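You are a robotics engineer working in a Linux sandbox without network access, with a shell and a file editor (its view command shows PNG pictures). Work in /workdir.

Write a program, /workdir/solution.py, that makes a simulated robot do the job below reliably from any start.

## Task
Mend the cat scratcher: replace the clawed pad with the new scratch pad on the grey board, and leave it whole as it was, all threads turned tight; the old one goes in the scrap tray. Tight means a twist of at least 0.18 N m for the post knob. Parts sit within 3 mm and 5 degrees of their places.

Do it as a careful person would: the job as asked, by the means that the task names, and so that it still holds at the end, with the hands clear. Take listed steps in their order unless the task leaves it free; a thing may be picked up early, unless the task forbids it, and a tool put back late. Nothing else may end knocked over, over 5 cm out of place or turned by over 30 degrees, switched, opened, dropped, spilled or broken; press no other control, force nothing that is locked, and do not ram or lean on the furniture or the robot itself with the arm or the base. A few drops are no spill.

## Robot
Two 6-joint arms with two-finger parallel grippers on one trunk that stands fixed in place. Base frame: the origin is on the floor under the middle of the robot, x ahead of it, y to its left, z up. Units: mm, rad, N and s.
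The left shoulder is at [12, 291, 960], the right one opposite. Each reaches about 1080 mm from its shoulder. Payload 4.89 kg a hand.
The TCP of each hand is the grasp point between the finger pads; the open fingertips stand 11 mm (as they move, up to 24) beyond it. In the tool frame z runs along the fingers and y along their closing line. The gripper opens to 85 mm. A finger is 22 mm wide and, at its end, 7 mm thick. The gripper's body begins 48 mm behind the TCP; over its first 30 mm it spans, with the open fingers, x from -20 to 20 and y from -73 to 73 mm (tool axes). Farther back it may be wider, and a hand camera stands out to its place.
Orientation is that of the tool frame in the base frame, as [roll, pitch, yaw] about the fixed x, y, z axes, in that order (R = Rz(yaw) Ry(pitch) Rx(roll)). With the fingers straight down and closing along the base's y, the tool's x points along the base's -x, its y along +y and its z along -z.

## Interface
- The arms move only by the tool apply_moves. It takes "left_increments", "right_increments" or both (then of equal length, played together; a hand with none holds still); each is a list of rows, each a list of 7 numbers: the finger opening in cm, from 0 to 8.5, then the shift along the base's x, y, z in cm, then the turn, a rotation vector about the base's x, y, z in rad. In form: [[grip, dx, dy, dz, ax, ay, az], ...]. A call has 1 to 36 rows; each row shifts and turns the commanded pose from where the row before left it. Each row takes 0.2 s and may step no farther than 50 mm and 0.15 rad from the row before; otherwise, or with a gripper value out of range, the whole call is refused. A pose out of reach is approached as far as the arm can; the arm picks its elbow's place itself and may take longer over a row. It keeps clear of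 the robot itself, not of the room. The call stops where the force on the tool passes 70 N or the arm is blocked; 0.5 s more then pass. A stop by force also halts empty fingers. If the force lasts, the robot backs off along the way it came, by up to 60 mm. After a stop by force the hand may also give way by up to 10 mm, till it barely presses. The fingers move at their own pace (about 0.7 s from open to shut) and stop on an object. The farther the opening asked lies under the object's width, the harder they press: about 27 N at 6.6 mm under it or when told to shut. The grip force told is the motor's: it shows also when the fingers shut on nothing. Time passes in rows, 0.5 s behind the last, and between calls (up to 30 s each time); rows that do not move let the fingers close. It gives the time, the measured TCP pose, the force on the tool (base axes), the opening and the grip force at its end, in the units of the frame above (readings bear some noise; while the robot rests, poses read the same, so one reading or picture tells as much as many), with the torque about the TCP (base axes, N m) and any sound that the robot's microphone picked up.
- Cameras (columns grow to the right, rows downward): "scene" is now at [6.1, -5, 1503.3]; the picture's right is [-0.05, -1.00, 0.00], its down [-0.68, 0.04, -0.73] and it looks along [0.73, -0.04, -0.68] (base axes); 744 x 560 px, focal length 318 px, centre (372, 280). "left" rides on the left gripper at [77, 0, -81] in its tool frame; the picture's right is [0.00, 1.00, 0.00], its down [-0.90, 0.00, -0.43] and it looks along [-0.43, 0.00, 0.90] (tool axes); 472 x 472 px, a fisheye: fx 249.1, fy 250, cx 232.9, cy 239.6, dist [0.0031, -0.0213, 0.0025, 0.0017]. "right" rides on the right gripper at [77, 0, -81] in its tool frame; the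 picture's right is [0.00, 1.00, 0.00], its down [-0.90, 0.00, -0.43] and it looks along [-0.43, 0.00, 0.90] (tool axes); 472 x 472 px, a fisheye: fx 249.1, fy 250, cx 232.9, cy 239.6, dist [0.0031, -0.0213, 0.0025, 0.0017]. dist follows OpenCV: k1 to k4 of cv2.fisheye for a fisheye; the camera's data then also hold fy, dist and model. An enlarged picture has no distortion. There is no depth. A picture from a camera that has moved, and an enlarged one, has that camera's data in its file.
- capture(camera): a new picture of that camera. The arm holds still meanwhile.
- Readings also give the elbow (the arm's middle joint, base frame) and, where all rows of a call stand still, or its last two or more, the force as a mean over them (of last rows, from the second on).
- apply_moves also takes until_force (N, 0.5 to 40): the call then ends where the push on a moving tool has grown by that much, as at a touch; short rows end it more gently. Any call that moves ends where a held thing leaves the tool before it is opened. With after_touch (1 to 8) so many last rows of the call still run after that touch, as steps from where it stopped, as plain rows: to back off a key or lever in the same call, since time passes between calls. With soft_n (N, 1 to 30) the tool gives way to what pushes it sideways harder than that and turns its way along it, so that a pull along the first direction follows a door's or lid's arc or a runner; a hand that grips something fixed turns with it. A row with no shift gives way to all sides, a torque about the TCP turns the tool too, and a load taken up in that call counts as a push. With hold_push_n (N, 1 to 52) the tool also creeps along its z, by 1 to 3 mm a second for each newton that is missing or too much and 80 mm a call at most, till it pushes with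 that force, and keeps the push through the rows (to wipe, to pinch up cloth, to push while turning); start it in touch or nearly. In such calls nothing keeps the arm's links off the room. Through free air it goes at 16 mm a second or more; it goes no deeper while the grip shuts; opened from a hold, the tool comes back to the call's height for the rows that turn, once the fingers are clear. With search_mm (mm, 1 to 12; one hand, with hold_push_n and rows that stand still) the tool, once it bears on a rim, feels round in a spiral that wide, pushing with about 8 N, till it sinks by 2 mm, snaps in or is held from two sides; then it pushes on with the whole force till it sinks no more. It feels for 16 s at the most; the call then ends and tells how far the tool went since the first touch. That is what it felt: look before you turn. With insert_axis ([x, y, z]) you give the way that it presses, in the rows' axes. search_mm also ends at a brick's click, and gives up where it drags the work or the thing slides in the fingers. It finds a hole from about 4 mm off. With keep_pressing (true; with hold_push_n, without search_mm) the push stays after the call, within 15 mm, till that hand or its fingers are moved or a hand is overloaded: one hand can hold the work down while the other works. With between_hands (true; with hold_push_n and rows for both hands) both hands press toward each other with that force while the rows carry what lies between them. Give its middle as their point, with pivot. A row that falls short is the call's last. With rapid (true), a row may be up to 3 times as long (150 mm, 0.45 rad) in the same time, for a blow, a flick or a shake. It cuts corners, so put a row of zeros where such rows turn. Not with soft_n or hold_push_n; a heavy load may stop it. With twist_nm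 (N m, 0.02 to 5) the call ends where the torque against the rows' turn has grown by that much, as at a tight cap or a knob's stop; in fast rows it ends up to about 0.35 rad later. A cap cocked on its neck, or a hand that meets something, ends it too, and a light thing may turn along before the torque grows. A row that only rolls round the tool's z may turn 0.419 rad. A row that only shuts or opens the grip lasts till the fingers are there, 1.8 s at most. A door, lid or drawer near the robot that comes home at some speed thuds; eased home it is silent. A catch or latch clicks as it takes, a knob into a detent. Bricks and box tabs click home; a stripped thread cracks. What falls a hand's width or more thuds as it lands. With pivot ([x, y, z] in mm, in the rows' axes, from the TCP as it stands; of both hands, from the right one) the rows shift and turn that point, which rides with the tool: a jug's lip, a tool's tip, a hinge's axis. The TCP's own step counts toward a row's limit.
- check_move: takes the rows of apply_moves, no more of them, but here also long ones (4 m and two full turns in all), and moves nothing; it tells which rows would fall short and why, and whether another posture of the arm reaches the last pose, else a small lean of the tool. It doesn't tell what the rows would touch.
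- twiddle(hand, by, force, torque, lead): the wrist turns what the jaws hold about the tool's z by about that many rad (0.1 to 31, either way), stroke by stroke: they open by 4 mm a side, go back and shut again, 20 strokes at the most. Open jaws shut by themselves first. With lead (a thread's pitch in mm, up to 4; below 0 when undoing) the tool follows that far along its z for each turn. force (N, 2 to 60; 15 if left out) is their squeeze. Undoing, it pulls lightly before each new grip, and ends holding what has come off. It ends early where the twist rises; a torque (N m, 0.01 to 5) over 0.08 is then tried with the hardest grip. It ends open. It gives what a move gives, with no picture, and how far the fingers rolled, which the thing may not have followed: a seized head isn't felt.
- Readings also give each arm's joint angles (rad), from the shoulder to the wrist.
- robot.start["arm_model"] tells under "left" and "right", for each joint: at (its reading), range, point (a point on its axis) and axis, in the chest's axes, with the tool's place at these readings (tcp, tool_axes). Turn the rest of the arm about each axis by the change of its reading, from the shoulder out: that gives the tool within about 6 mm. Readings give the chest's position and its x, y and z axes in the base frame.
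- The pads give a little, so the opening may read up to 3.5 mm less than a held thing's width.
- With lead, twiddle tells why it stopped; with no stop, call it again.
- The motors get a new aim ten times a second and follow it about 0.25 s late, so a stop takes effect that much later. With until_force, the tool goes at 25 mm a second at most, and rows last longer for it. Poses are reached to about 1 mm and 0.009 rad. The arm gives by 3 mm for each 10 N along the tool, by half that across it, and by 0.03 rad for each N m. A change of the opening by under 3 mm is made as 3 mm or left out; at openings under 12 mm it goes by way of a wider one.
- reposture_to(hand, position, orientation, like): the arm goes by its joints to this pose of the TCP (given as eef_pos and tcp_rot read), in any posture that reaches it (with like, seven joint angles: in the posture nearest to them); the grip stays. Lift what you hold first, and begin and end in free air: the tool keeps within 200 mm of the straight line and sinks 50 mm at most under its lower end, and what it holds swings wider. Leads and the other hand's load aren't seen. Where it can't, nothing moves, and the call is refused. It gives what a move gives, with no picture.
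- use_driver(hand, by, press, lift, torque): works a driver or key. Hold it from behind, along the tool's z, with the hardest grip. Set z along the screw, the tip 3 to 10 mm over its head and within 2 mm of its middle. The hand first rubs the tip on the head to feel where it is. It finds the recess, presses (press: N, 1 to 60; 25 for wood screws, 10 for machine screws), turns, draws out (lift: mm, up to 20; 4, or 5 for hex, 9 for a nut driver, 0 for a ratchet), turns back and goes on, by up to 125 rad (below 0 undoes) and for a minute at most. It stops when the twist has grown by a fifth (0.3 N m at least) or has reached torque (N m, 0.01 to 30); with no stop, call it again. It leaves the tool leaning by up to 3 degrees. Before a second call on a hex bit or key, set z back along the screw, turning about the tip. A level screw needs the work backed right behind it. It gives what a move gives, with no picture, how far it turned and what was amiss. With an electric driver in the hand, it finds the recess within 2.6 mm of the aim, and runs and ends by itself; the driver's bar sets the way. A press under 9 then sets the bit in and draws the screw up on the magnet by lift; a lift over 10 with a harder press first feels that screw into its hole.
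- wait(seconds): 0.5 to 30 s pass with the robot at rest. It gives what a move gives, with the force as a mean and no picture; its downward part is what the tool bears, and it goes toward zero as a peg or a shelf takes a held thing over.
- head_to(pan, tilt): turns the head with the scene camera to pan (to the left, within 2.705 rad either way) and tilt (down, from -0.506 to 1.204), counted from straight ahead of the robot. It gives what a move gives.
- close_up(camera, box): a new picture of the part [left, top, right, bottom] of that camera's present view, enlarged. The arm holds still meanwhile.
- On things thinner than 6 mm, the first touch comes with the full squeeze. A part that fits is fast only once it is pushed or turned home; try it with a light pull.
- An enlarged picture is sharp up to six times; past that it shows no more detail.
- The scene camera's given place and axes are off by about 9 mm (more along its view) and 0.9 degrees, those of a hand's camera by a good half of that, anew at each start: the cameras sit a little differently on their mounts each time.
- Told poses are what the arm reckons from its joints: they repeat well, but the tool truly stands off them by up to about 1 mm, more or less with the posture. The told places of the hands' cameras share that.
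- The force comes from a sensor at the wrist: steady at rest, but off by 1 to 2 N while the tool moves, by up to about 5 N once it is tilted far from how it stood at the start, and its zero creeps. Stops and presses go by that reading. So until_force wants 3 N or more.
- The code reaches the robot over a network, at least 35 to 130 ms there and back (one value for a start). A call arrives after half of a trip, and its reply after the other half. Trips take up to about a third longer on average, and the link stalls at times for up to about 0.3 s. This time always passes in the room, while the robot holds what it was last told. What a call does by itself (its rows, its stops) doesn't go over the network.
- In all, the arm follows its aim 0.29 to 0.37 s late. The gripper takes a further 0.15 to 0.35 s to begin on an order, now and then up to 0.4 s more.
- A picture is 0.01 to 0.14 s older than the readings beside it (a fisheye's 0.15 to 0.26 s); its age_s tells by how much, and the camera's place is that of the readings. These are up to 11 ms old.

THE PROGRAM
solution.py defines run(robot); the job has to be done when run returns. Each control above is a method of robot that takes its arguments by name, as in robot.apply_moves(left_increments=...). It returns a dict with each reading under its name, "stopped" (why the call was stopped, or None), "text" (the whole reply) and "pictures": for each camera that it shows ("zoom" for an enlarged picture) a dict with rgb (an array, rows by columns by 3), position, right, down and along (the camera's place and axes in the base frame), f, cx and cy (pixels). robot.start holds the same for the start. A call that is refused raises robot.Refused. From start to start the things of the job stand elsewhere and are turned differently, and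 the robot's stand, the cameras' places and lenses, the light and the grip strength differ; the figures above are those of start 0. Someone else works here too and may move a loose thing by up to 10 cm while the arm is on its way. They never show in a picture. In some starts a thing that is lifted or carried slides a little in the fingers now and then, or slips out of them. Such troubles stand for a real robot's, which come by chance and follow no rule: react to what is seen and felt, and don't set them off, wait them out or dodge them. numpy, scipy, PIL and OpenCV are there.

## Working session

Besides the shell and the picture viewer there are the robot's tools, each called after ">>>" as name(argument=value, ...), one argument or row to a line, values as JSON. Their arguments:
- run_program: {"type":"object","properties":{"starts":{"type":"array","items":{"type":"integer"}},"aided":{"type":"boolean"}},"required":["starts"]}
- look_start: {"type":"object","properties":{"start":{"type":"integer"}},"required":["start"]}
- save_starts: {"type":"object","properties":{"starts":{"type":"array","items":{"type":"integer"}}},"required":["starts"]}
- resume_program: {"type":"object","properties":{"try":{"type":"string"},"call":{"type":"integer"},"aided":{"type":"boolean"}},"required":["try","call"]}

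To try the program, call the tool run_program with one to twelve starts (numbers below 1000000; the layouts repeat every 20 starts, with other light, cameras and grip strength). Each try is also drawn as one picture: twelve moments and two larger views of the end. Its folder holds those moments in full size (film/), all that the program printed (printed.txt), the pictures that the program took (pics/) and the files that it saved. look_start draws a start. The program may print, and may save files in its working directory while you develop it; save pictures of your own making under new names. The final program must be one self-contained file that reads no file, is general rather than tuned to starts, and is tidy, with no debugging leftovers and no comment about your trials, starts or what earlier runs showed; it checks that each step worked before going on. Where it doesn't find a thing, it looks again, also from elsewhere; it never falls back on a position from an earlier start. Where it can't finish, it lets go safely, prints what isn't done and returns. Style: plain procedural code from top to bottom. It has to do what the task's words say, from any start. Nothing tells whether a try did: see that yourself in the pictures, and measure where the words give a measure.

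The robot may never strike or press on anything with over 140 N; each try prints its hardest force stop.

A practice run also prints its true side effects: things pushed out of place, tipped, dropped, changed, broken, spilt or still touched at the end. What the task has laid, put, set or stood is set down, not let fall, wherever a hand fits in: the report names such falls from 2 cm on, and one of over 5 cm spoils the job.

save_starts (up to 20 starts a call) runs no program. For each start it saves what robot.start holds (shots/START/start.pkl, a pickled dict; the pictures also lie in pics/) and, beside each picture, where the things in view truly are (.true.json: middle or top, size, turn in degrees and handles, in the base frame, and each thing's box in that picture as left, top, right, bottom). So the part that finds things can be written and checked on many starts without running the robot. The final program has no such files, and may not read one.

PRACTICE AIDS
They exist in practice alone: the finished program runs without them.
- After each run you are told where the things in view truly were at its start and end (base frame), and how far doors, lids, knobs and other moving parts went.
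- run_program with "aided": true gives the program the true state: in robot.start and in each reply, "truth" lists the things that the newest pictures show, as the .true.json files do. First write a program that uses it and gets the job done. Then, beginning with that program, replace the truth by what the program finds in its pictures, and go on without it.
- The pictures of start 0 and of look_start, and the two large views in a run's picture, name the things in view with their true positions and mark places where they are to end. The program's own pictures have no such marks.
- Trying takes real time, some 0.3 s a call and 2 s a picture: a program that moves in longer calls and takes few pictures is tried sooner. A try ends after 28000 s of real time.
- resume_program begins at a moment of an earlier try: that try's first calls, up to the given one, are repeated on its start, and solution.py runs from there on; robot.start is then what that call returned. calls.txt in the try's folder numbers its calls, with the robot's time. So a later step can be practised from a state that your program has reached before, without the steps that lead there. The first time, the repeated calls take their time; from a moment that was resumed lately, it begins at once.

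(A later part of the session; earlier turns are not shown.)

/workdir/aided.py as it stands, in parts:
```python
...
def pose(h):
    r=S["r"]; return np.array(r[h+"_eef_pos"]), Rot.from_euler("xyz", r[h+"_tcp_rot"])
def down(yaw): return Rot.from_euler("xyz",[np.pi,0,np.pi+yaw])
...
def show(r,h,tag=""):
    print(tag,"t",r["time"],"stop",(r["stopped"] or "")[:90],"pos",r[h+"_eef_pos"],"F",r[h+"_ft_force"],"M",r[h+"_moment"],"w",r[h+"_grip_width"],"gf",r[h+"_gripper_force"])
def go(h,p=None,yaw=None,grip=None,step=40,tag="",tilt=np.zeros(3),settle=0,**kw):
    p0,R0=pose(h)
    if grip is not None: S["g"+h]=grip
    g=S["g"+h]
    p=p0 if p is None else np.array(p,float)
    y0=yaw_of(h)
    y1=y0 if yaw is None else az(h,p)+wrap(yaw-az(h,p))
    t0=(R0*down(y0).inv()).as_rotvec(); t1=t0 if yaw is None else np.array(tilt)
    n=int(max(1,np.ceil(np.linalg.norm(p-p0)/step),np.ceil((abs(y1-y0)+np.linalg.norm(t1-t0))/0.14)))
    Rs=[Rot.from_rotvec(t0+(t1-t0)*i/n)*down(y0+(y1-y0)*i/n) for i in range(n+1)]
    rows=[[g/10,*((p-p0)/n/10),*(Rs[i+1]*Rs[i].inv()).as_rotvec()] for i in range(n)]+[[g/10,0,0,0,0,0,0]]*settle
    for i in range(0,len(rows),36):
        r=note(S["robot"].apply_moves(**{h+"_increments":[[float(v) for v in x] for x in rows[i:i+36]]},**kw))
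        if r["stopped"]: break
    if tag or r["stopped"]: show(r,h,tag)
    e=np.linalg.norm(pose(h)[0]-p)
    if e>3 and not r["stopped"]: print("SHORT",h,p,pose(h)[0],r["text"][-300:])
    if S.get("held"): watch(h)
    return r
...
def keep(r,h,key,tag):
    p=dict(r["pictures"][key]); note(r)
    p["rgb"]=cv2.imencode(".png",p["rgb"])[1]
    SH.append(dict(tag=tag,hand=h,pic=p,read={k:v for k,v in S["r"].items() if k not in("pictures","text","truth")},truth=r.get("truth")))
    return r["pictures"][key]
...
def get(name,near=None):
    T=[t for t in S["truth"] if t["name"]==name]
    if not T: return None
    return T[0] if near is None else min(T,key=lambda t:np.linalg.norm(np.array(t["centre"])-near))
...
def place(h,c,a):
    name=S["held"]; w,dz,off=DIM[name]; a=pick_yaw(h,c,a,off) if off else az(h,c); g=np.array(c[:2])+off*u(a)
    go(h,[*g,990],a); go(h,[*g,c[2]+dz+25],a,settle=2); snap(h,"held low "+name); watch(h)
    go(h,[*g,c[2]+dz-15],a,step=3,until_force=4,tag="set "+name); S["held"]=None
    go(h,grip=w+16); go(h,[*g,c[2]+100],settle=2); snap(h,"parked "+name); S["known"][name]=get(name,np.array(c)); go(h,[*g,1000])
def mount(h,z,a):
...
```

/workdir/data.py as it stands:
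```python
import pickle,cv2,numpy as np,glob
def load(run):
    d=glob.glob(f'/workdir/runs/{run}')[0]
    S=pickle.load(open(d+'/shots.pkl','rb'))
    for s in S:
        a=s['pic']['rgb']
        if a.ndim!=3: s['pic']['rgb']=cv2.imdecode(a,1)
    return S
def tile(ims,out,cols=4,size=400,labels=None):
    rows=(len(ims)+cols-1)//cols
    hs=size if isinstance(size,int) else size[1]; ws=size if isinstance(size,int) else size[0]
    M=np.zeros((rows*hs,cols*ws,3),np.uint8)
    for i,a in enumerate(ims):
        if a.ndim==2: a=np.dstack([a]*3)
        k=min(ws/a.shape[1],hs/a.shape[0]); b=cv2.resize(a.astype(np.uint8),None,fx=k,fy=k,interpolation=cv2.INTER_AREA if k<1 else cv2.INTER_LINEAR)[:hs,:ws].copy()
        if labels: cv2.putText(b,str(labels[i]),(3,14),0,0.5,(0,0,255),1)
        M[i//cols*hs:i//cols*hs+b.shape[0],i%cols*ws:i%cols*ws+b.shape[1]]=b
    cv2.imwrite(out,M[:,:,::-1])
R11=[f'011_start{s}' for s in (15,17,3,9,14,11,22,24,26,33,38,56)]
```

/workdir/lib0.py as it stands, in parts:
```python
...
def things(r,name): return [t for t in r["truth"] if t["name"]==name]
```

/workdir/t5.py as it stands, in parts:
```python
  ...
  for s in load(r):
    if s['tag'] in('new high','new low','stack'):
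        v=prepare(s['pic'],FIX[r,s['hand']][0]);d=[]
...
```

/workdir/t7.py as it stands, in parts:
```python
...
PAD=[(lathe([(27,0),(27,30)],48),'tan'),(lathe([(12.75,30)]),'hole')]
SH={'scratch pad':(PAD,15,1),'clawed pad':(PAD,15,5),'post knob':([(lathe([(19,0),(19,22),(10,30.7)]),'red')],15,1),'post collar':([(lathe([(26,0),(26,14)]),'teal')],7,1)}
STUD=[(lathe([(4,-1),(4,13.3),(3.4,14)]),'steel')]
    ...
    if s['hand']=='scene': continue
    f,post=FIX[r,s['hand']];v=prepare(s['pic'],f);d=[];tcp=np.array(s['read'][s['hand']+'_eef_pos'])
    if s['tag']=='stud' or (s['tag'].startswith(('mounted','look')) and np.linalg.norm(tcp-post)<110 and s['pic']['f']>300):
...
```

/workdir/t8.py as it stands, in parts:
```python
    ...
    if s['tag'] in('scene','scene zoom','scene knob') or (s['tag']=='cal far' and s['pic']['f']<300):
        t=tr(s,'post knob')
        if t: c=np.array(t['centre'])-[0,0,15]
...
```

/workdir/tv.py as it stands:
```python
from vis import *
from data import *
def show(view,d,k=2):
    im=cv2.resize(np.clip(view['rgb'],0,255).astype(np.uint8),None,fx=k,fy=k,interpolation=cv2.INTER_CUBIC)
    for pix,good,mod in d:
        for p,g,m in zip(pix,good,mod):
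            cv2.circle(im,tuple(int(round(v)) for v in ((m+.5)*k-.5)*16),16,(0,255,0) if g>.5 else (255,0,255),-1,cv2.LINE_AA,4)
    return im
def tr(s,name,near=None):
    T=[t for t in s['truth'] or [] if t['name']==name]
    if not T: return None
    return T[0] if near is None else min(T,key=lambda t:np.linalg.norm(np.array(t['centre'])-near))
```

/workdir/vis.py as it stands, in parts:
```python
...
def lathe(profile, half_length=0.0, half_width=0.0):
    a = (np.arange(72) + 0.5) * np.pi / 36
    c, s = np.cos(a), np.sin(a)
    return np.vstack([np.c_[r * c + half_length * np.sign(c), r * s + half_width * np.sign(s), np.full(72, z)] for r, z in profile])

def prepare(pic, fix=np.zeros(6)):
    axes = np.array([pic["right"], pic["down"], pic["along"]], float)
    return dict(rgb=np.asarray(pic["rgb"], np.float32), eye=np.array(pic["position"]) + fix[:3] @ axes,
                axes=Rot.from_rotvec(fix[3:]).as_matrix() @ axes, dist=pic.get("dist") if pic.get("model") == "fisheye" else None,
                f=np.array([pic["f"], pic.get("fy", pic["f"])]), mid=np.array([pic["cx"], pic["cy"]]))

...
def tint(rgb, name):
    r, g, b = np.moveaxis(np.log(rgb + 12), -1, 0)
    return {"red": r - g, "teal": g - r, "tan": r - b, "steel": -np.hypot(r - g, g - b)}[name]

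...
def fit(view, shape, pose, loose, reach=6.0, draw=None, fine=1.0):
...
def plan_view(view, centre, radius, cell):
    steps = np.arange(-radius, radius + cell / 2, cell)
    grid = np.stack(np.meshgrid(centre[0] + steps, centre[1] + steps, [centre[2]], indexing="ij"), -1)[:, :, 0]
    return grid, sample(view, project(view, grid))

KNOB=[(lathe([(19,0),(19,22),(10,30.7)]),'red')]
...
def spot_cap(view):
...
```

```bash
cd /workdir; cat >> vis.py <<'E'

from types import SimpleNamespace as NS
def kind(colour,radius,height,half=(0,0),shape=None,fine=1.0):
    return NS(colour=colour,radius=radius,height=height,half=half,fine=fine,shape=shape or [(lathe([(radius,0),(radius,height)],*half),colour)])
K_KNOB=kind('red',19,31,shape=KNOB);K_COLLAR=kind('teal',26,14)
PADS=[(lathe([(27,0),(27,30)],48),'tan'),(lathe([(12.75,30)]),'hole')]
K_PAD=kind('tan',27,30,(48,0),PADS);K_CLAWED=kind('tan',27,30,(48,0),PADS,5.0)
K_TRAY=kind('red',10,35,(95,60),fine=5.0)

def gap_to(points, kind, pose):
    d = points[..., :2] - pose[:2]
    c, s = np.cos(pose[3]), np.sin(pose[3])
    local = np.abs(d @ [[c, -s], [s, c]]) - kind.half
    return np.linalg.norm(np.maximum(local, 0), axis=-1) - kind.radius

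def search(view, kind, centre, radius, draw=None):
    size = np.hypot(*kind.half) + kind.radius + 15
    grid, rgb = plan_view(view, np.add(centre, [0, 0, 0.7 * kind.height]), radius + size, 3)
    shade = tint(rgb, kind.colour)
    steps = np.arange(-(size // 3), size // 3 + 1) * 3
    patch = np.stack(np.meshgrid(steps, steps, indexing="ij"), -1)
    yaws = np.arange(0, np.pi, np.pi / 24) if kind.half[0] else [0]
    scores = []
    for yaw in yaws:
        gap = gap_to(patch, kind, np.array([0, 0, 0, yaw]))
        inside, around = gap < -2, (gap > 3) & (gap < 14)
        scores.append(cv2.filter2D(shade, -1, inside / inside.sum() - around / around.sum()))
    score = np.max(scores, 0) * (np.linalg.norm(grid[..., :2] - centre[:2], axis=2) < radius)
    found = []
    for _ in range(5):
        peak = np.unravel_index(np.argmax(score), score.shape)
        if score[peak] < 0.1:
            break
        guess = [*grid[peak][:2], centre[2], yaws[np.argmax([s[peak] for s in scores])], 0, 0]
        pose, support = fit(view, kind.shape, guess, [15, 15, 4, 0.15 * bool(kind.half[0]), 0.02, 0.02], 12, draw, kind.fine)
        found.append((pose, support, score[peak]))
        score[np.linalg.norm(grid - grid[peak], axis=2) < 45] = 0
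    return found

def free_map(view, post, table):
    grid, rgb = plan_view(view, [*post[:2], table], 500, 4)
    soft = cv2.GaussianBlur(rgb, (0, 0), 1)
    away = np.linalg.norm(grid[..., :2] - post[:2], axis=2)
    looks = np.dstack([np.log(soft.sum(2) + 30), tint(soft, "red"), tint(soft, "tan")])
    near = looks[(away > 110) & (away < 200)]
    plain = np.median(near[near[:, 0] > np.median(near[:, 0])], axis=0)
    steep = np.hypot(*np.gradient(looks[..., 0])) > 0.05
    bare = np.all(np.abs(looks - plain) < [0.45, 0.09, 0.28], axis=2) & ~steep
    label = cv2.connectedComponents(np.uint8(bare), connectivity=4)[1]
    own = label[bare & (away < 200)]
    bare = np.isin(label, np.flatnonzero(np.bincount(own) > 100)) & bare
    return grid, 4 * cv2.distanceTransform(np.pad(np.uint8(bare), 1), cv2.DIST_L2, 5)[1:-1, 1:-1], rgb
E
cat > t9.py <<'E'
from tv import *
import pickle,time
FIX=pickle.load(open('fix.pkl','rb'))
def wrap(a,p=2*np.pi): return (a+p/2)%p-p/2
ims=[]
def rep(F,t,key):
    c=np.array(t[key]);return ' '.join(f"{(p[:2]-c[:2]).round().astype(int)}{np.degrees(wrap(p[3]-np.radians(t['yaw']+90*(key=='top')),np.pi)):.0f}d q{q:.2f} s{s:.2f};" for p,q,s in F[:3])
for r in R11:
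    S=load(r);post=FIX[r,'right'][1];table=post[2]-194
    cap=spot_cap(prepare(S[2]['pic']))[0][0][:3]
    v=prepare(S[0]['pic']);v['eye']+=post-cap
    tray=tr(S[1],'scrap');new=tr(S[1],'scratch pad',[780,-300,760]);d=[]
    t=time.time()
    print(r[9:],'pad',rep(search(v,K_PAD,np.array([*post[:2],table+3]),550),new,'centre'))
    print('   tray',rep(search(v,K_TRAY,np.array([*post[:2],table]),550),tray,'top'),round(time.time()-t,1))
    for s in S:
        if s['tag']=='new high': print('   hand pad',rep(search(prepare(s['pic'],FIX[r,'right'][0]),K_PAD,np.array([*new['centre'][:2],table+3]),300),new,'centre'))
        if s['tag']=='tray': print('   hand tray',rep(search(prepare(s['pic'],FIX[r,'left'][0]),K_TRAY,np.array([*tray['top'][:2],table]),200),tray,'top'))
    g,room,rgb=free_map(v,post,table)
    rgb=rgb.copy();rgb[room==0]*=[.6,.6,1];rgb[room>55]*=[.5,1,.5];ims.append(rgb[::-1,::-1])
tile(ims,'v/a.png',4,480)
E
python3 t9.py
```

```text
15 pad [151 674]23d q0.40 s0.73; [291 312]48d q0.47 s0.52; [296 470]88d q0.49 s0.46;
   tray [14  7]2d q0.90 s0.40; [27 12]2d q0.90 s0.34; [9 6]1d q0.93 s0.27; 1.3
   hand pad [ 0 -2]-0d q1.00 s0.57; [ 29 262]-70d q0.38 s0.36; [ 47 273]-72d q0.33 s0.34;
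   hand tray [3 0]0d q0.99 s0.65; [31  9]0d q0.52 s0.40; [-20  -7]1d q0.54 s0.37;
17 pad [149 598]-85d q0.62 s0.60; [ 23 644]6d q0.50 s0.53; [108 640]4d q0.41 s0.52;
   tray [15  8]-1d q0.94 s0.52; [ 29 -37]89d q0.36 s0.38; [34 36]89d q0.39 s0.37; 1.0
   hand pad [1 0]-0d q0.98 s0.55; [45 -6]-0d q0.25 s0.34; [-26   4]0d q0.42 s0.23;
   hand tray [ 0 -2]0d q0.98 s0.69; [37 -4]0d q0.50 s0.42; [-27   0]1d q0.50 s0.39;
3 pad [148 595]-47d q0.41 s0.63; [283 233]1d q0.75 s0.54; [ 9 -3]-0d q0.96 s0.52;
   tray [7 2]-0d q0.90 s0.67; [15  3]-0d q0.85 s0.47; [6 1]-0d q0.90 s0.46; 1.1
   hand pad [1 1]-1d q0.98 s0.65; [ 53 -37]-1d q0.21 s0.36; [-29  21]-0d q0.26 s0.32;
   hand tray [4 1]-1d q1.00 s0.71; [38  6]-0d q0.51 s0.45; [-7 -1]-1d q0.58 s0.44;
9 pad [149 700]27d q0.42 s0.75; [325 268]64d q0.66 s0.67; [268 464]-90d q0.50 s0.54;
   tray [16  6]0d q0.91 s0.52; [29 11]0d q0.90 s0.41; [15  6]0d q0.91 s0.36; 1.1
   hand pad [-1  0]-0d q1.00 s0.72; [ -2 -45]0d q0.24 s0.36; [ 1 37]-0d q0.32 s0.33;
   hand tray [3 0]-1d q0.99 s0.66; [24  8]-1d q0.53 s0.42; [-27 -11]-1d q0.52 s0.40;
14 pad [265 287]-66d q0.52 s0.60; [ 65 637]19d q0.57 s0.59; [231 445]-54d q0.48 s0.50;
   tray [15  8]-1d q0.93 s0.58; [ 40 -32]89d q0.37 s0.41; [40 40]89d q0.39 s0.41; 1.1
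   hand pad [1 0]0d q0.99 s0.67; [ -9 -25]0d q0.38 s0.36; [212 257]-5d q0.41 s0.32;
   hand tray [ 2 -3]-0d q1.00 s0.73; [39 -3]0d q0.48 s0.45; [-14  -3]0d q0.57 s0.44;
11 pad [129 679]-83d q0.44 s0.69; [344 364]-36d q0.49 s0.63; [248 197]-32d q0.62 s0.52;
   tray [13  6]-0d q0.98 s0.63; [26 13]-1d q0.89 s0.46; [12  5]-0d q0.97 s0.45; 1.1
   hand pad [1 0]0d q0.99 s0.66; [33 23]0d q0.23 s0.39; [241 207]8d q0.36 s0.38;
   hand tray [ 2 -1]-0d q1.00 s0.73; [29 15]-0d q0.52 s0.45; [-12  -9]-0d q0.57 s0.43;
22 pad [247 383]12d q0.47 s0.56; [10  3]0d q0.87 s0.54; [ 41 663]-23d q0.53 s0.53;
   tray [14 11]0d q1.00 s0.47; [ 22 -37]89d q0.39 s0.42; [-37 -13]-90d q0.41 s0.40; 1.1
   hand pad [0 1]0d q1.00 s0.74; [-25   1]0d q0.37 s0.36; [244  81]34d q0.38 s0.35;
   hand tray [2 0]-0d q1.00 s0.71; [21 -7]-0d q0.56 s0.42; [-17   8]-0d q0.55 s0.42;
24 pad [209 621]60d q0.43 s0.68; [375 339]-70d q0.60 s0.63; [372 121]-36d q0.61 s0.53;
   tray [6 4]1d q0.92 s0.65; [5 4]1d q0.93 s0.46; [19  7]1d q0.89 s0.46; 1.1
   hand pad [0 1]0d q0.98 s0.57; [-284    9]82d q0.24 s0.31; [-274  -13]-69d q0.22 s0.28;
   hand tray [1 0]-0d q1.00 s0.71; [30  7]-1d q0.52 s0.45; [-17  -4]-0d q0.56 s0.42;
26 pad [ 50 637]56d q0.51 s0.68; [281 441]-19d q0.51 s0.55; [313 302]-35d q0.47 s0.52;
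   tray [13  6]0d q0.92 s0.58; [25  8]2d q0.87 s0.42; [-33   4]-1d q0.52 s0.40; 1.1
   hand pad [ 1 -1]0d q1.00 s0.72; [-35 -22]0d q0.28 s0.34; [34 19]0d q0.26 s0.32;
   hand tray [ 1 -1]0d q1.00 s0.69; [26  1]0d q0.53 s0.43; [ 0 -1]0d q1.00 s0.40;
33 pad [ 60 596]-50d q0.39 s0.73; [2 4]-0d q0.93 s0.58; [276 344]34d q0.41 s0.54;
   tray [22  9]-0d q0.86 s0.50; [30 13]-0d q0.90 s0.40; [17  8]-0d q0.88 s0.36; 1.1
   hand pad [0 0]0d q1.00 s0.72; [-57  18]1d q0.25 s0.37; [219 196]70d q0.29 s0.36;
   hand tray [ 2 -1]0d q0.98 s0.70; [34 12]-0d q0.50 s0.44; [-6 -4]0d q0.61 s0.41;
38 pad [115 615]-16d q0.55 s0.73; [306 324]65d q0.50 s0.58; [227 454]-84d q0.56 s0.58;
   tray [16  7]-0d q0.99 s0.56; [29  9]2d q0.87 s0.42; [15  6]-0d q0.99 s0.38; 1.1
   hand pad [-1  0]0d q0.99 s0.66; [ 34 233]-71d q0.30 s0.45; [ -1 219]-79d q0.29 s0.38;
   hand tray [2 0]0d q1.00 s0.72; [32  4]1d q0.52 s0.44; [-10  -1]0d q0.58 s0.43;
56 pad [  9 665]-15d q0.53 s0.63; [ 61 636]-18d q0.54 s0.61; [ 6 -2]-1d q0.88 s0.57;
   tray [16  5]-1d q0.98 s0.43; [ 23 -44]88d q0.38 s0.43; [-37 -16]90d q0.42 s0.39; 1.1
   hand pad [ 0 -1]0d q1.00 s0.72; [44 -8]0d q0.22 s0.38; [261  52]-9d q0.46 s0.37;
   hand tray [ 0 -1]-0d q1.00 s0.68; [-19   8]-0d q0.55 s0.41; [ 20 -10]-1d q0.53 s0.41;
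```

View /workdir/v/a.png

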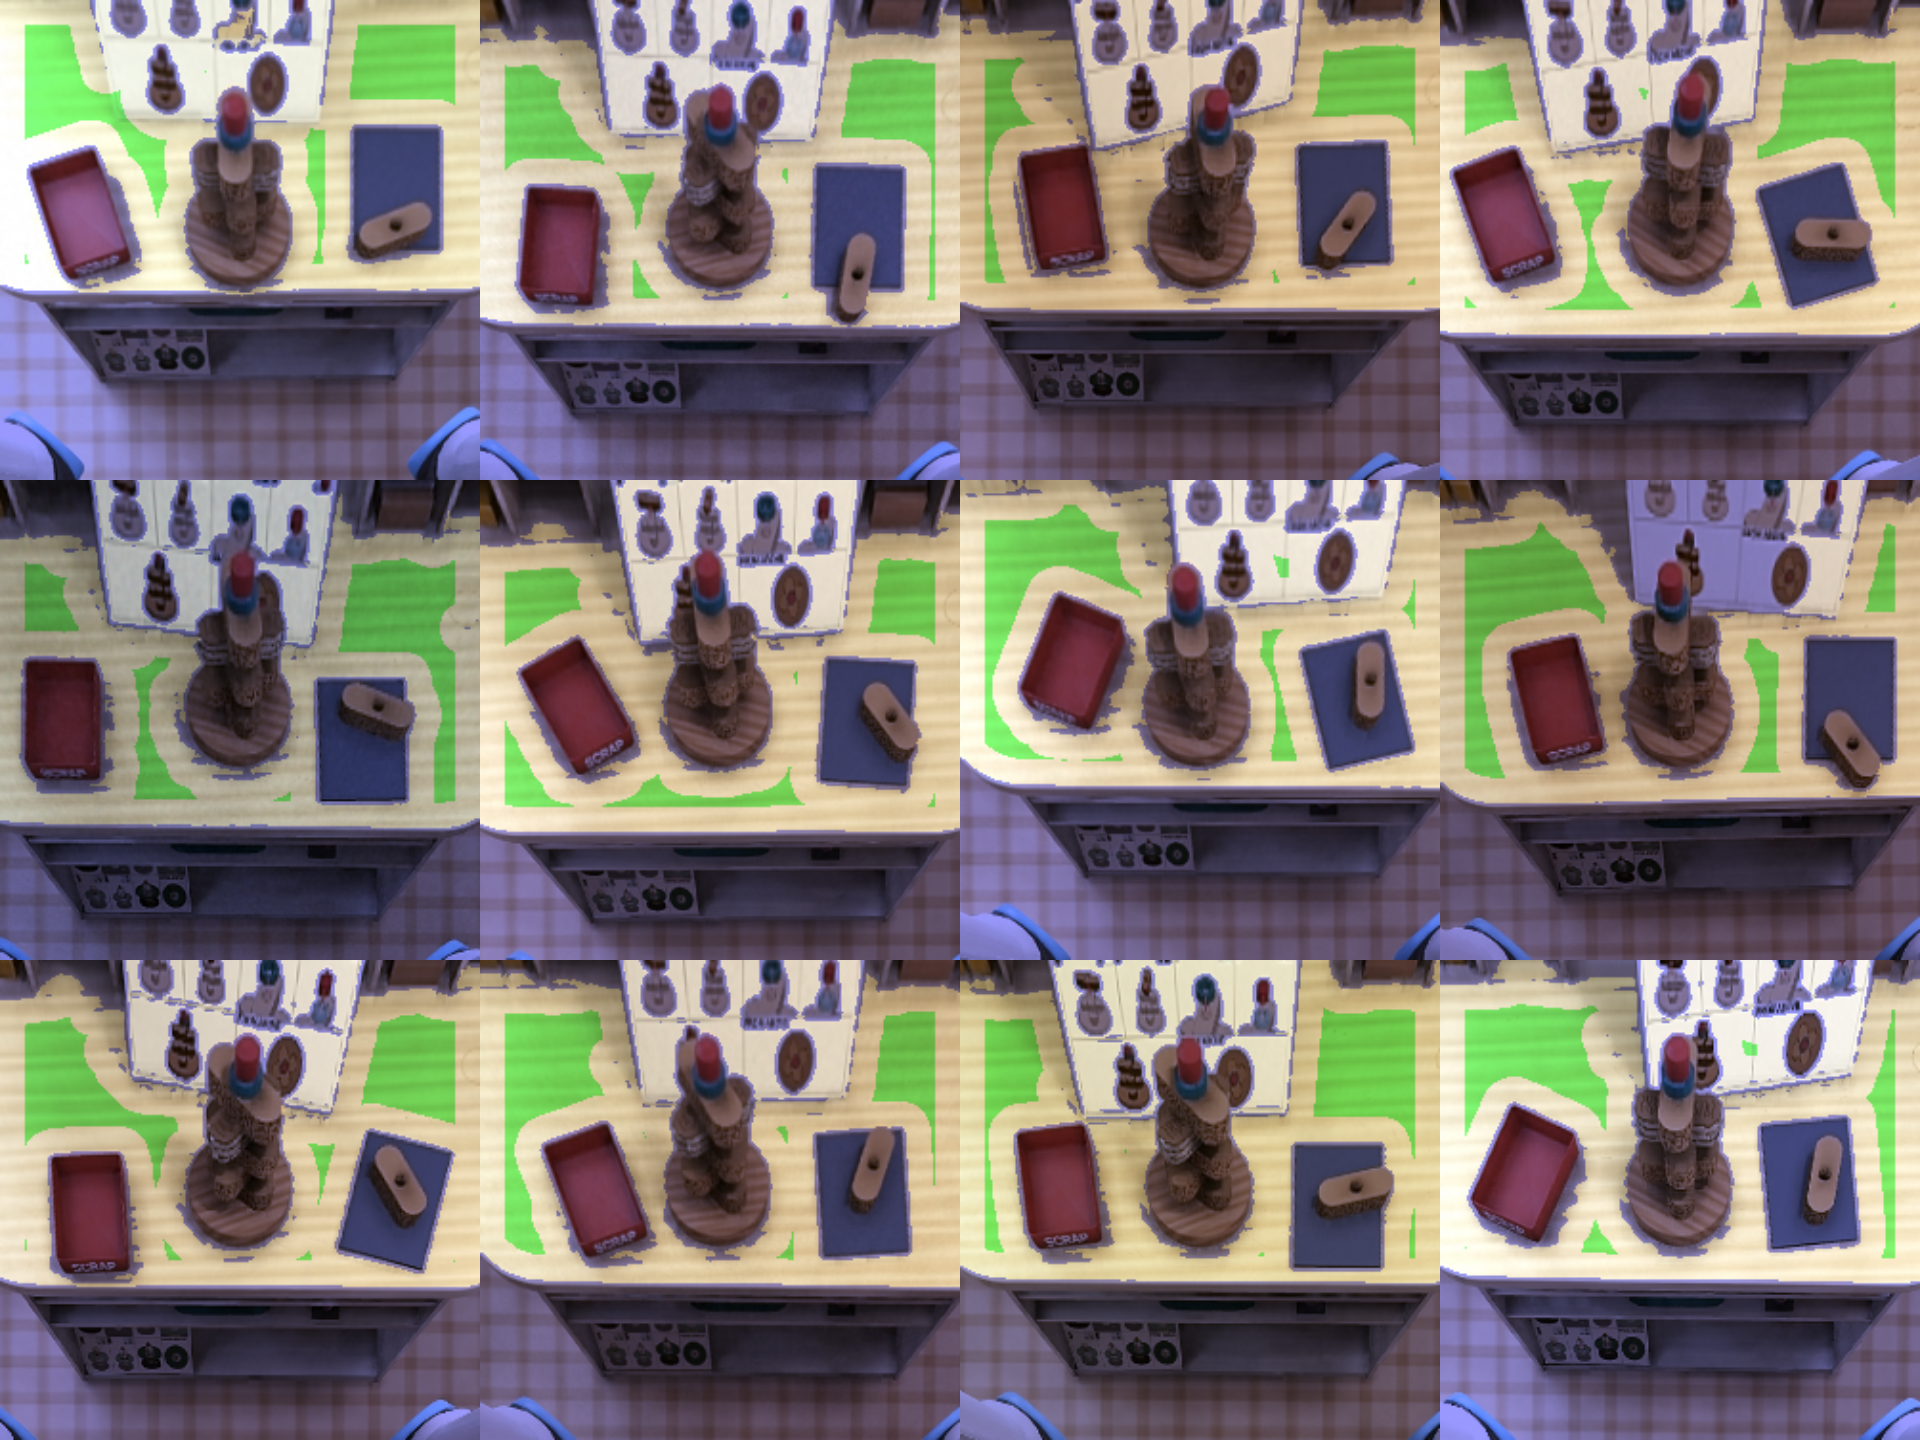

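```bash
cd /workdir; cat > core.py <<'E'
"""Mends the cat scratcher: takes it apart down to the clawed pad, puts that pad in the scrap
tray, fits the new one and builds the scratcher up again as it was.

Lengths are in mm, angles in rad. A thing's pose is [x, y, z, yaw, roll, pitch] of the middle of
its underside. A hand's own axes are: x the way its camera looks, y the closing line, z up the arm.
"""
from types import SimpleNamespace

import cv2
import numpy as np
from scipy.ndimage import gaussian_filter1d
from scipy.optimize import least_squares
from scipy.spatial.transform import Rotation

# The robot.
SIDE = {"left": 1, "right": -1}
TOOL_TO_HAND = Rotation.from_euler("xyz", [np.pi, 0, np.pi])
UP = np.array([0.0, 0.0, 1.0])
SHUT_FINGERTIPS = 24.0
ROLL_RANGE = 2.8

# The scratcher. job.post is the knob's seat, on the post's axis.
BASE_RADIUS = 105.0
SEAT_HEIGHT = 194.0
THREAD_PITCH = 1.25
THREAD_LENGTH = 8.0
TIGHT_TWIST = 0.30

job = SimpleNamespace()


class Retry(Exception):
    """The step in hand did not work and has to begin again with a fresh look."""


class GiveUp(Exception):
    """The job cannot be finished."""


# ---------------------------------------------------------------- shapes

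def solid(profile, half=(0, 0)):
    """Points on rings of (radius, height), drawn apart by half into a rounded box."""
    angle = (np.arange(72) + 0.5) * np.pi / 36
    ring = np.c_[np.cos(angle), np.sin(angle)]
    return np.vstack([np.c_[r * ring + np.sign(ring) * half, np.full(72, z)] for r, z in profile])


KNOB_SHAPE = [(solid([(19, 0), (19, 22), (10, 30.7)]), "red")]
CAP_SHAPE = KNOB_SHAPE + [(solid([(26, -14), (26, 0)]), "teal")]
COLLAR_SHAPE = [(solid([(26, 0), (26, 14)]), "teal")]
PAD_SHAPE = [(solid([(27, 0), (27, 30)], (48, 0)), "tan"), (solid([(12.75, 30)]), "hole")]
STUD_SHAPE = [(solid([(4, -1), (4, 13.3), (3.4, 14)]), "steel")]
TRAY_SHAPE = [(solid([(10, 0), (10, 35)], (95, 60)), "red")]


def new_thing(name, shape, grip=(0, 0, 0), roughness=1.0):
    """A thing to find and move. grip is where the TCP holds it, from the middle of its underside."""
    length, width, height = shape[0][0].max(0)
    radius = min(width, 27)
    return SimpleNamespace(name=name, shape=shape, colour=shape[0][1], grip=np.array(grip, float),
                           roughness=roughness, radius=radius, height=height, is_round=length < width + 1,
                           half=np.array([length, width]) - radius, pose=None, on_post=False)


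def new_pad(name):
    return new_thing(name, PAD_SHAPE, (35, 0, 26))


def wrap(angle, period=2 * np.pi):
    return (angle + period / 2) % period - period / 2


def about_z(yaw):
    return Rotation.from_rotvec(yaw * UP)


def upright(position, yaw=0.0):
    return np.array([*position, yaw, 0, 0], float)


def turn_of(pose):
    return Rotation.from_rotvec([pose[4], pose[5], 0]) * about_z(pose[3])


def placed(points, pose):
    return turn_of(pose).apply(points) + pose[:3]


def apart(a, b):
    """Level distance."""
    return np.linalg.norm(np.asarray(a)[..., :2] - np.asarray(b)[..., :2], axis=-1)


def gap_to(points, thing, pose):
    """Level distance of points from a thing's outline, below zero within it."""
    local = (points[..., :2] - pose[:2]) @ about_z(pose[3]).as_matrix()[:2, :2]
    return np.linalg.norm(np.maximum(np.abs(local) - thing.half, 0), axis=-1) - thing.radius


# ---------------------------------------------------------------- pictures

def view_of(picture):
    return SimpleNamespace(
        rgb=np.asarray(picture["rgb"], np.float32), eye=np.array(picture["position"], float),
        axes=np.array([picture["right"], picture["down"], picture["along"]], float),
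        focal=np.array([picture["f"], picture.get("fy", picture["f"])]),
        middle=np.array([picture["cx"], picture["cy"]]),
        fisheye=picture["dist"] if picture.get("model") == "fisheye" else None)


def corrected(view, error):
    """The view with its camera shifted and turned by error, given in the camera's axes."""
    view = SimpleNamespace(**vars(view))
    view.eye = view.eye + error[:3] @ view.axes
    view.axes = Rotation.from_rotvec(error[3:]).as_matrix() @ view.axes
    return view


def project(view, points):
    local = (np.asarray(points, float) - view.eye) @ view.axes.T
    aside = np.hypot(local[..., 0], local[..., 1]) + 1e-9
    angle = np.arctan2(aside, local[..., 2])
    if view.fisheye is None:
        spread = np.tan(np.minimum(angle, 1.5))
    else:
        spread = angle * (1 + sum(k * angle ** (2 * i + 2) for i, k in enumerate(view.fisheye)))
    return view.middle + view.focal * local[..., :2] * (spread / aside)[..., None]


def ray_through(view, pixel):
    offset = (pixel - view.middle) / view.focal
    spread = np.linalg.norm(offset) + 1e-9
    ray = np.r_[offset, 1 if view.fisheye is None else spread / np.tan(spread)] @ view.axes
    return ray / np.linalg.norm(ray)


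def colours_at(view, pixels):
    pixels = pixels.astype(np.float32)
    return cv2.remap(view.rgb, pixels[..., 0], pixels[..., 1], cv2.INTER_LINEAR)


def tint(rgb, colour):
    """How much of a colour there is, whatever the brightness."""
    r, g, b = np.moveaxis(np.log(rgb + 12), -1, 0)
    return {"red": r - g, "teal": g - r, "tan": g - b, "warm": r - b, "steel": -np.hypot(r - g, g - b)}[colour]


def plan_view(view, centre, radius, cell):
    """A level grid of points round centre, and the colours seen at them."""
    steps = np.arange(-radius, radius + cell / 2, cell)
    grid = np.stack(np.meshgrid(centre[0] + steps, centre[1] + steps, centre[2], indexing="ij"), -1)[:, :, 0]
    return grid, colours_at(view, project(view, grid))


def outline(view, cloud, pose):
    """Points spread along a convex solid's outline, their pixels and the outward normals there."""
    world = placed(cloud, pose)
    rays = world - view.eye
    ahead = rays.mean(0) / np.linalg.norm(rays.mean(0))
    flat = rays @ np.linalg.svd(ahead[None])[2][1:].T / (rays @ ahead)[:, None]
    hull = cv2.convexHull(np.float32(1000 * flat), returnPoints=False)[:, 0]
    hull = np.append(hull, hull[0])
    run = np.r_[0, np.cumsum(np.linalg.norm(np.diff(project(view, world[hull]), axis=0), axis=1) + 1e-6)]
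    marks = np.linspace(0, run[-1], 120, endpoint=False)
    points = np.stack([np.interp(marks, run, cloud[hull, k]) for k in range(3)], 1)
    pixels = project(view, placed(points, pose))
    along = np.roll(pixels, -1, 0) - np.roll(pixels, 1, 0)
    normals = along[:, ::-1] * [1, -1] / (np.linalg.norm(along, axis=1)[:, None] + 1e-9)
    return points, pixels, normals * np.sign(np.sum(normals * (pixels - pixels.mean(0))))


def edges(view, cloud, colour, pose, reach):
    """For each outline point, the best edge of the right colour within reach pixels, and its weight."""
    points, pixels, normals = outline(view, cloud, pose)
    count = int(2 * reach) + 3
    steps = np.arange(-count - 8, count + 9) / 2
    strips = colours_at(view, pixels[:, None] + steps[:, None] * normals[:, None])
    soft = gaussian_filter1d(strips, 2, axis=1)
    inner, outer = soft[:, 2:-14], soft[:, 14:-2]
    strength = np.linalg.norm(gaussian_filter1d(strips, 2, axis=1, order=1), axis=2)[:, 8:-8]
    strength /= soft.mean((1, 2))[:, None] + 20
    if colour in ("tan", "hole"):
        strength *= np.clip((tint(inner if colour == "tan" else outer, "warm") - 0.25) / 0.2, 0, 1)
    else:
        strength *= np.clip((tint(inner, colour) - tint(outer, colour)) / 0.25, 0, 1)
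    best = np.clip(np.argmax(strength * np.exp(-2 * (steps[8:-8] / count) ** 2), axis=1), 1, 2 * count - 1)
    before, peak, after = (strength[np.arange(len(best)), best + k] for k in (-1, 0, 1))
    shift = steps[8 + best] + 0.25 * np.clip((after - before) / np.maximum(2 * peak - before - after, 1e-9), -2, 2)
    inside = np.all((pixels > 4) & (pixels < np.array(view.rgb.shape[1::-1]) - 5), axis=1)
    return points, pixels + shift[:, None] * normals, normals, np.clip(peak / 0.03 - 0.15, 0, 1) * inside


def fit(view, shape, guess, leeway, reach, roughness=1.0, hidden=None):
    """Fits a shape's outline to the picture's edges. leeway tells how far each figure of the pose
    may be off. Returns the pose and the share of the outline that the edges bear out."""
    guess, leeway = np.array(guess, float), np.array(leeway, float)
    free = leeway > 0
    pose = guess.copy()
    scale = view.focal[0] / np.linalg.norm(guess[:3] + shape[0][0].mean(0) - view.eye)
    for span in np.maximum([reach, reach, reach / 2, reach / 4, 0], roughness) * scale:
        found = [edges(view, cloud, colour, pose, span) for cloud, colour in shape]
        points, pixels, normals, weights = (np.concatenate(column) for column in zip(*found))
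        shown = np.ones(len(points), bool) if hidden is None else ~hidden(placed(points, pose))
        weights = weights * shown

        def gaps(change):
            pose[free] = guess[free] + change * leeway[free]
            return np.sum((project(view, placed(points, pose)) - pixels) * normals, axis=1)

        def cost(change):
            misses = gaps(change) / max(span / 5, 0.5)
            return np.r_[np.sign(misses) * np.sqrt(weights * np.log1p(misses ** 2)), change]

        left = gaps(least_squares(cost, (pose - guess)[free] / leeway[free], max_nfev=12).x)
    return pose, np.sum(weights * (np.abs(left) < max(0.5 * roughness * scale, 1))) / max(shown.sum(), 1)


def best_fit(fits):
    return max(fits, key=lambda result: result[1])


def spot_cap(view):
    """The knob's seat, from the largest red blob on a teal one that has their shape; else None."""
    redness = tint(cv2.GaussianBlur(view.rgb, (0, 0), 1), "red")
    redness -= np.median(redness)
    teal = cv2.dilate(np.uint8(redness < -0.3), np.ones((7, 7), np.uint8))
    count, labels, stats, middles = cv2.connectedComponentsWithStats(np.uint8(redness > 0.4))
    for blob in sorted(range(1, count), key=lambda i: -stats[i, cv2.CC_STAT_AREA])[:12]:
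        area = stats[blob, cv2.CC_STAT_AREA]
        if area > 30 and teal[labels == blob].mean() > 0.02:
            guess = view.eye + ray_through(view, middles[blob]) * view.focal[0] * np.sqrt(1400 / area) - 14 * UP
            pose, support = fit(view, CAP_SHAPE, upright(guess), [40, 40, 40, 0, 0, 0], 10)
            if support > 0.5 and pose[2] > 300:
                return pose[:3]
    return None


def likely_poses(view, thing, centre, radius):
    """Where, within radius and at centre's height, a patch has the thing's colour and outline."""
    size = np.linalg.norm(thing.half) + thing.radius + 15
    grid, rgb = plan_view(view, centre + 0.7 * thing.height * UP, radius + size, 3)
    steps = np.arange(-(size // 3), size // 3 + 1) * 3
    patch = np.stack(np.meshgrid(steps, steps, indexing="ij"), -1)
    yaws = [0] if thing.is_round else np.arange(24) * np.pi / 24
    shade, scores = tint(rgb, thing.colour), []
    for yaw in yaws:
        gap = gap_to(patch, thing, upright([0, 0, 0], yaw))
        within, around = gap < -2, (gap > 3) & (gap < 14)
        scores.append(cv2.filter2D(shade, -1, within / within.sum() - around / around.sum()))
    score = np.max(scores, axis=0) * (apart(grid, centre) < radius)
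    poses = []
    while len(poses) < 10 and score.max() > 0.06:
        peak = np.unravel_index(np.argmax(score), score.shape)
        poses.append(upright([*grid[peak][:2], centre[2]], yaws[np.argmax([s[peak] for s in scores])]))
        score[apart(grid, grid[peak]) < 55] = 0
    return poses


def is_clawed(view, pose):
    """Whether the top of the pad at pose is crossed by dark scratches."""
    grid = np.stack(np.meshgrid(np.arange(-62, 63), np.arange(-16, 17), 30.0, indexing="ij"), -1)[:, :, 0]
    light = colours_at(view, project(view, placed(grid.reshape(-1, 3), pose)).reshape(125, 33, 2)).sum(2) + 30
    light = cv2.GaussianBlur(light, (0, 0), 0.7)
    scratched = light < 0.86 * cv2.morphologyEx(light, cv2.MORPH_CLOSE, np.ones((7, 1)))
    return max(scratched[:34].mean(), scratched[-34:].mean()) > 0.06


def map_bare_table(view):
    """Notes for each point of the table round the scratcher how far it is from any edge or thing."""
    grid, rgb = plan_view(view, [*job.post[:2], job.table], 700, 4)
    rgb = cv2.GaussianBlur(rgb, (0, 0), 1)
    looks = np.dstack([np.log(rgb.sum(2) + 30), tint(rgb, "red"), tint(rgb, "warm")])
    close = apart(grid, job.post) < 2 * BASE_RADIUS
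    table = np.median(looks[close & (looks[..., 0] >= np.median(looks[close, 0]))], axis=0)
    bare = np.all(np.abs(looks - table) < [0.5, 0.1, 0.3], axis=2) & (np.hypot(*np.gradient(looks[..., 0])) < 0.07)
    labels = cv2.connectedComponents(np.uint8(bare), connectivity=4)[1]
    bare &= np.isin(labels, np.flatnonzero(np.bincount(labels[bare & close], minlength=1) > 100))
    bare[4:] &= bare[:-4].copy()  # The table's front face looks like its top.
    job.grid = grid
    job.room = 4 * cv2.distanceTransform(np.pad(np.uint8(bare), 1), cv2.DIST_L2, 5)[1:-1, 1:-1]


# ---------------------------------------------------------------- arms

def hand_pose(hand):
    turn = Rotation.from_euler("xyz", job.reading[hand + "_tcp_rot"]) * TOOL_TO_HAND
    return np.array(job.reading[hand + "_eef_pos"], float), turn


def shoulder(hand):
    return np.array(job.reading["chest position"]) + [60, 420 * SIDE[hand], 0]


def spare_reach(hand, position):
    """How much farther than this a hand that points down could go."""
    rise = position[2] + 242 - shoulder(hand)[2]
    return np.hypot(np.sqrt(816 ** 2 - rise ** 2) + 100, 133) - apart(position, shoulder(hand))


def within_reach(hand, position):
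    """The position, drawn toward the shoulder as far as need be."""
    inward = (shoulder(hand) - position) * [1, 1, 0] / apart(position, shoulder(hand))
    return position + inward * max(0, 8 - spare_reach(hand, position))


def easy_yaw(hand, position):
    """The hand's yaw with the last joint in the middle of its range."""
    x, y, _ = position[:3] - shoulder(hand)
    return np.arctan2(y, x) + SIDE[hand] * np.arcsin(133 / np.hypot(x, y))


def yaw_and_lean(hand, position, turn):
    x, y, _ = turn.apply([0, 1, 0])
    middle = easy_yaw(hand, position)
    yaw = middle + wrap(np.arctan2(-x, y) - middle)
    return yaw, (turn * about_z(-yaw)).as_rotvec()


def play(hand, steps, **options):
    """Plays (shift, turn) steps. Returns whether they were cut short; raises Retry if a load is lost."""
    rows = [[float(v) for v in (job.opening[hand] / 10, *np.divide(shift, 10), *turn)] for shift, turn in steps]
    for first in range(0, len(rows), 36):
        job.reading = job.robot.apply_moves(**{hand + "_increments": rows[first:first + 36]}, **options)
        stopped = bool(job.reading["stopped"])
        if stopped:
            break
    if job.held:
        if stopped:
            job.reading = job.robot.wait(seconds=0.5)
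        if job.reading[hand + "_grip_width"] < 2 * job.held.radius - 7:
            name, job.held = job.held.name, None
            raise Retry(f"the {name} left the fingers")
    return stopped


def still(count):
    return [(0 * UP, 0 * UP)] * count


def move(hand, position, turn=None, step=40, **options):
    """Goes straight to a pose. Returns whether a touch that was watched for ended the move."""
    here, now = hand_pose(hand)
    yaw, lean = yaw_and_lean(hand, here, now)
    end_yaw, end_lean = (yaw, lean) if turn is None else yaw_and_lean(hand, position, turn)
    swing = abs(end_yaw - yaw) + np.linalg.norm(end_lean - lean)
    count = int(max(np.linalg.norm(position - here) / step, swing / 0.14)) + 1
    path = [Rotation.from_rotvec(lean + (end_lean - lean) * k) * about_z(yaw + (end_yaw - yaw) * k)
            for k in np.linspace(0, 1, count + 1)]
    steps = [((position - here) / count, (b * a.inv()).as_rotvec()) for a, b in zip(path, path[1:])]
    stopped = play(hand, steps + still(0 if options else 2), **options)
    if stopped and not options:
        raise Retry("the arm was stopped on its way")
    return stopped


def settle_at(hand, position, turn):
    """Goes to a pose and takes out what is left of the arm's error."""
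    for _ in range(3):
        move(hand, position, turn)
        if apart(hand_pose(hand)[0], position) < 0.35:
            break


def move_to_height(hand, height, step=40, **options):
    return move(hand, np.r_[hand_pose(hand)[0][:2], height], step=step, **options)


def roll_to(hand, yaw):
    angle = yaw - yaw_and_lean(hand, *hand_pose(hand))[0]
    count = int(abs(angle) / 0.4) + 1
    play(hand, [(0 * UP, UP * angle / count)] * count + still(1))


def set_fingers(hand, opening):
    job.opening[hand] = opening
    play(hand, still(1))


def go_home(hand):
    home = shoulder(hand) + [340, 180 * SIDE[hand], 100]
    if apart(hand_pose(hand)[0], home) > 10:
        if hand_pose(hand)[0][2] < job.clear - 3:
            move_to_height(hand, job.clear)
        job.opening[hand] = 85
        move(hand, home, about_z(0.5 * SIDE[hand]))


def fly(hand, position, turn):
    """Goes to a pose over the top of everything, with the other arm out of the way."""
    if job.hand != hand:
        go_home(job.hand)
        job.hand = hand
    here = hand_pose(hand)[0]
    if apart(here, position) > 25 or (hand_pose(hand)[1] * turn.inv()).magnitude() > 0.3:
        if here[2] < job.clear - 3:
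            move(hand, within_reach(hand, np.r_[here[:2], job.clear]))
        move(hand, within_reach(hand, np.r_[position[:2], max(position[2], job.clear)]), turn)
    move(hand, position, turn)


def look(camera, point=None, radius=None):
    """A picture from the corrected camera; with point and radius, an enlarged one of that part."""
    if point is None:
        picture = job.robot.capture(camera=camera)["pictures"][camera]
        job.whole[camera] = view_of(picture)
    else:
        whole = job.whole[camera]
        if camera in SIDE:
            position, turn = hand_pose(camera)
            whole.eye, whole.axes = position + turn.apply(job.mount[camera][0]), turn.apply(job.mount[camera][1])
        centre = project(corrected(whole, job.error[camera]), point)
        size = whole.focal[0] * np.arctan(radius / np.linalg.norm(point - whole.eye))
        centre = np.clip(centre, size, np.array(whole.rgb.shape[1::-1]) - 1 - size)
        box = [int(v) for v in (*(centre - size), *(centre + size))]
        picture = job.robot.close_up(camera=camera, box=box)["pictures"]["zoom"]
    return corrected(view_of(picture), job.error[camera])


# ---------------------------------------------------------------- finding things

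def sight_cap(hand):
    """Sights the knob from several sides. Returns the views, each with the seat as it showed it."""
    job.opening[hand] = 85
    yaw = easy_yaw(hand, job.post)
    fly(hand, within_reach(hand, job.post + about_z(yaw).apply([-40, 0, 140])), about_z(yaw))
    seat = spot_cap(look(hand))
    sightings = []
    for shift, roll in [(None, 0), (70, 0), (-70, 0), (0, -2.2), (0, 2.2), (0, 0)]:
        if seat is None:
            raise Retry("the knob is not in the hand camera's view")
        if shift is not None:
            move(hand, within_reach(hand, sightings[0][1] + about_z(yaw).apply([0, shift, 75])), about_z(yaw + roll))
        view = look(hand, seat + 10 * UP, 60)
        seat = spot_cap(view)
        sightings.append((view, seat))
    if seat is None:
        raise Retry("the knob is not in the hand camera's view")
    return sightings


def solve_camera(sightings, height, height_error):
    """The camera's mounting error and the seat's place that make all sightings agree."""
    def misses(x):
        rows = [x[:3] / 20, x[3:6] / 0.03, [0.3 * (x[8] - height) / height_error]]
        for view, seat in sightings:
            true = corrected(view, x[:6])
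            seen = view.axes @ (seat - view.eye)
            miss = true.axes @ (x[6:] - true.eye) - seen
            rows.append(miss - 0.6 * seen * (miss @ seen) / (seen @ seen))
        return np.concatenate(rows)

    result = least_squares(misses, np.r_[np.zeros(6), sightings[-1][1]])
    if np.abs(result.fun[7:]).max() > 2:
        raise Retry("the sightings of the knob disagree")
    return result.x[:6], result.x[6:]


def survey():
    """Finds the scratcher, sets the cameras right on its knob and maps the table."""
    job.error = {camera: np.zeros(6) for camera in job.whole}
    for hand in SIDE:
        go_home(hand)
    for pan, tilt in [(0, 0.75), (0.3, 0.6), (-0.3, 0.6), (0, 1.0)]:
        job.reading = job.robot.head_to(pan=pan, tilt=tilt)
        scene = look("scene")
        seat = spot_cap(scene)
        seat = None if seat is None else spot_cap(look("scene", seat, 90))
        if seat is not None:
            break
    else:
        raise Retry("the scratcher is not in view")
    job.post, job.clear = seat, seat[2] + 90
    other, main = sorted(SIDE, key=lambda hand: spare_reach(hand, seat))
    sightings = {hand: sight_cap(hand) for hand in (other, main)}

    # The pictures leave the height open, so the shut fingers feel for the knob's top.
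    post = solve_camera(sightings[main], sightings[main][-1][1][2], 8)[1]
    touch = post + (job.knob.height + SHUT_FINGERTIPS) * UP
    move(main, touch + 25 * UP)
    set_fingers(main, 0)
    if not move(main, touch - 25 * UP, step=1.5, until_force=4):
        raise Retry("the fingers did not meet the knob")
    height = hand_pose(main)[0][2] - job.knob.height - SHUT_FINGERTIPS
    job.clear, job.table = height + 64, height - SEAT_HEIGHT
    move_to_height(main, job.clear + 5)
    for hand in (other, main):
        job.error[hand], job.post = solve_camera(sightings[hand], height, 0.3)
    job.main = main
    job.error["scene"][:3] = scene.axes @ (job.post - seat)
    scene = corrected(scene, job.error["scene"])
    map_bare_table(scene)
    for thing in (job.tray, job.new):
        seek(scene, thing, job.post, 600)


def refit(view, thing, guess, reach=8):
    """Fits a thing that lies loose near guess."""
    lean = 0.1 if thing.shape is PAD_SHAPE else 0.01
    pose, support = fit(view, thing.shape, guess, [15, 15, 5, 0.15 * (not thing.is_round), lean, lean],
                        reach, thing.roughness)
    if thing.roughness > 1:  # A rough outline tells the thing's distance badly.
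        pose, support = fit(view, thing.shape, np.r_[pose[:2], guess[2], pose[3], 0, 0],
                            [15, 15, 0.2, 0.15, 0, 0], reach, thing.roughness)
    return pose, support


def seek(view, thing, centre, radius):
    """Looks for a loose thing in a view, and notes the match that is nearest to where it was."""
    others = [t for t in job.things if t is not thing and t.shape is thing.shape and t.pose is not None]
    guesses = likely_poses(view, thing, np.r_[centre[:2], job.table + 3], radius)
    fits = [refit(view, thing, guess, 12) for guess in guesses]
    fits = [(pose, support) for pose, support in fits
            if support > 0.7 and -12 < pose[2] - job.table < 45 and apart(pose, job.post) > 60
            and all(apart(pose, other.pose) > 30 for other in others)]
    if fits:
        before = thing.pose
        thing.pose = max(fits, key=lambda f: f[1] - (0 if before is None else apart(f[0], before) / 2000))[0]
        thing.on_post = False
    return bool(fits)


def locate(thing):
    """Looks for a loose thing: where it was last, then with the head, then all round the scratcher."""
    ring = [job.post + about_z(angle).apply([250, 0, 0]) for angle in (2, -2, 1, -1, 3.1)]
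    for spot in ([] if thing.pose is None else [thing.pose]) + [None] + ring:
        if spot is None:
            go_home(job.hand)
            found = seek(look("scene"), thing, job.post, 600)
        else:
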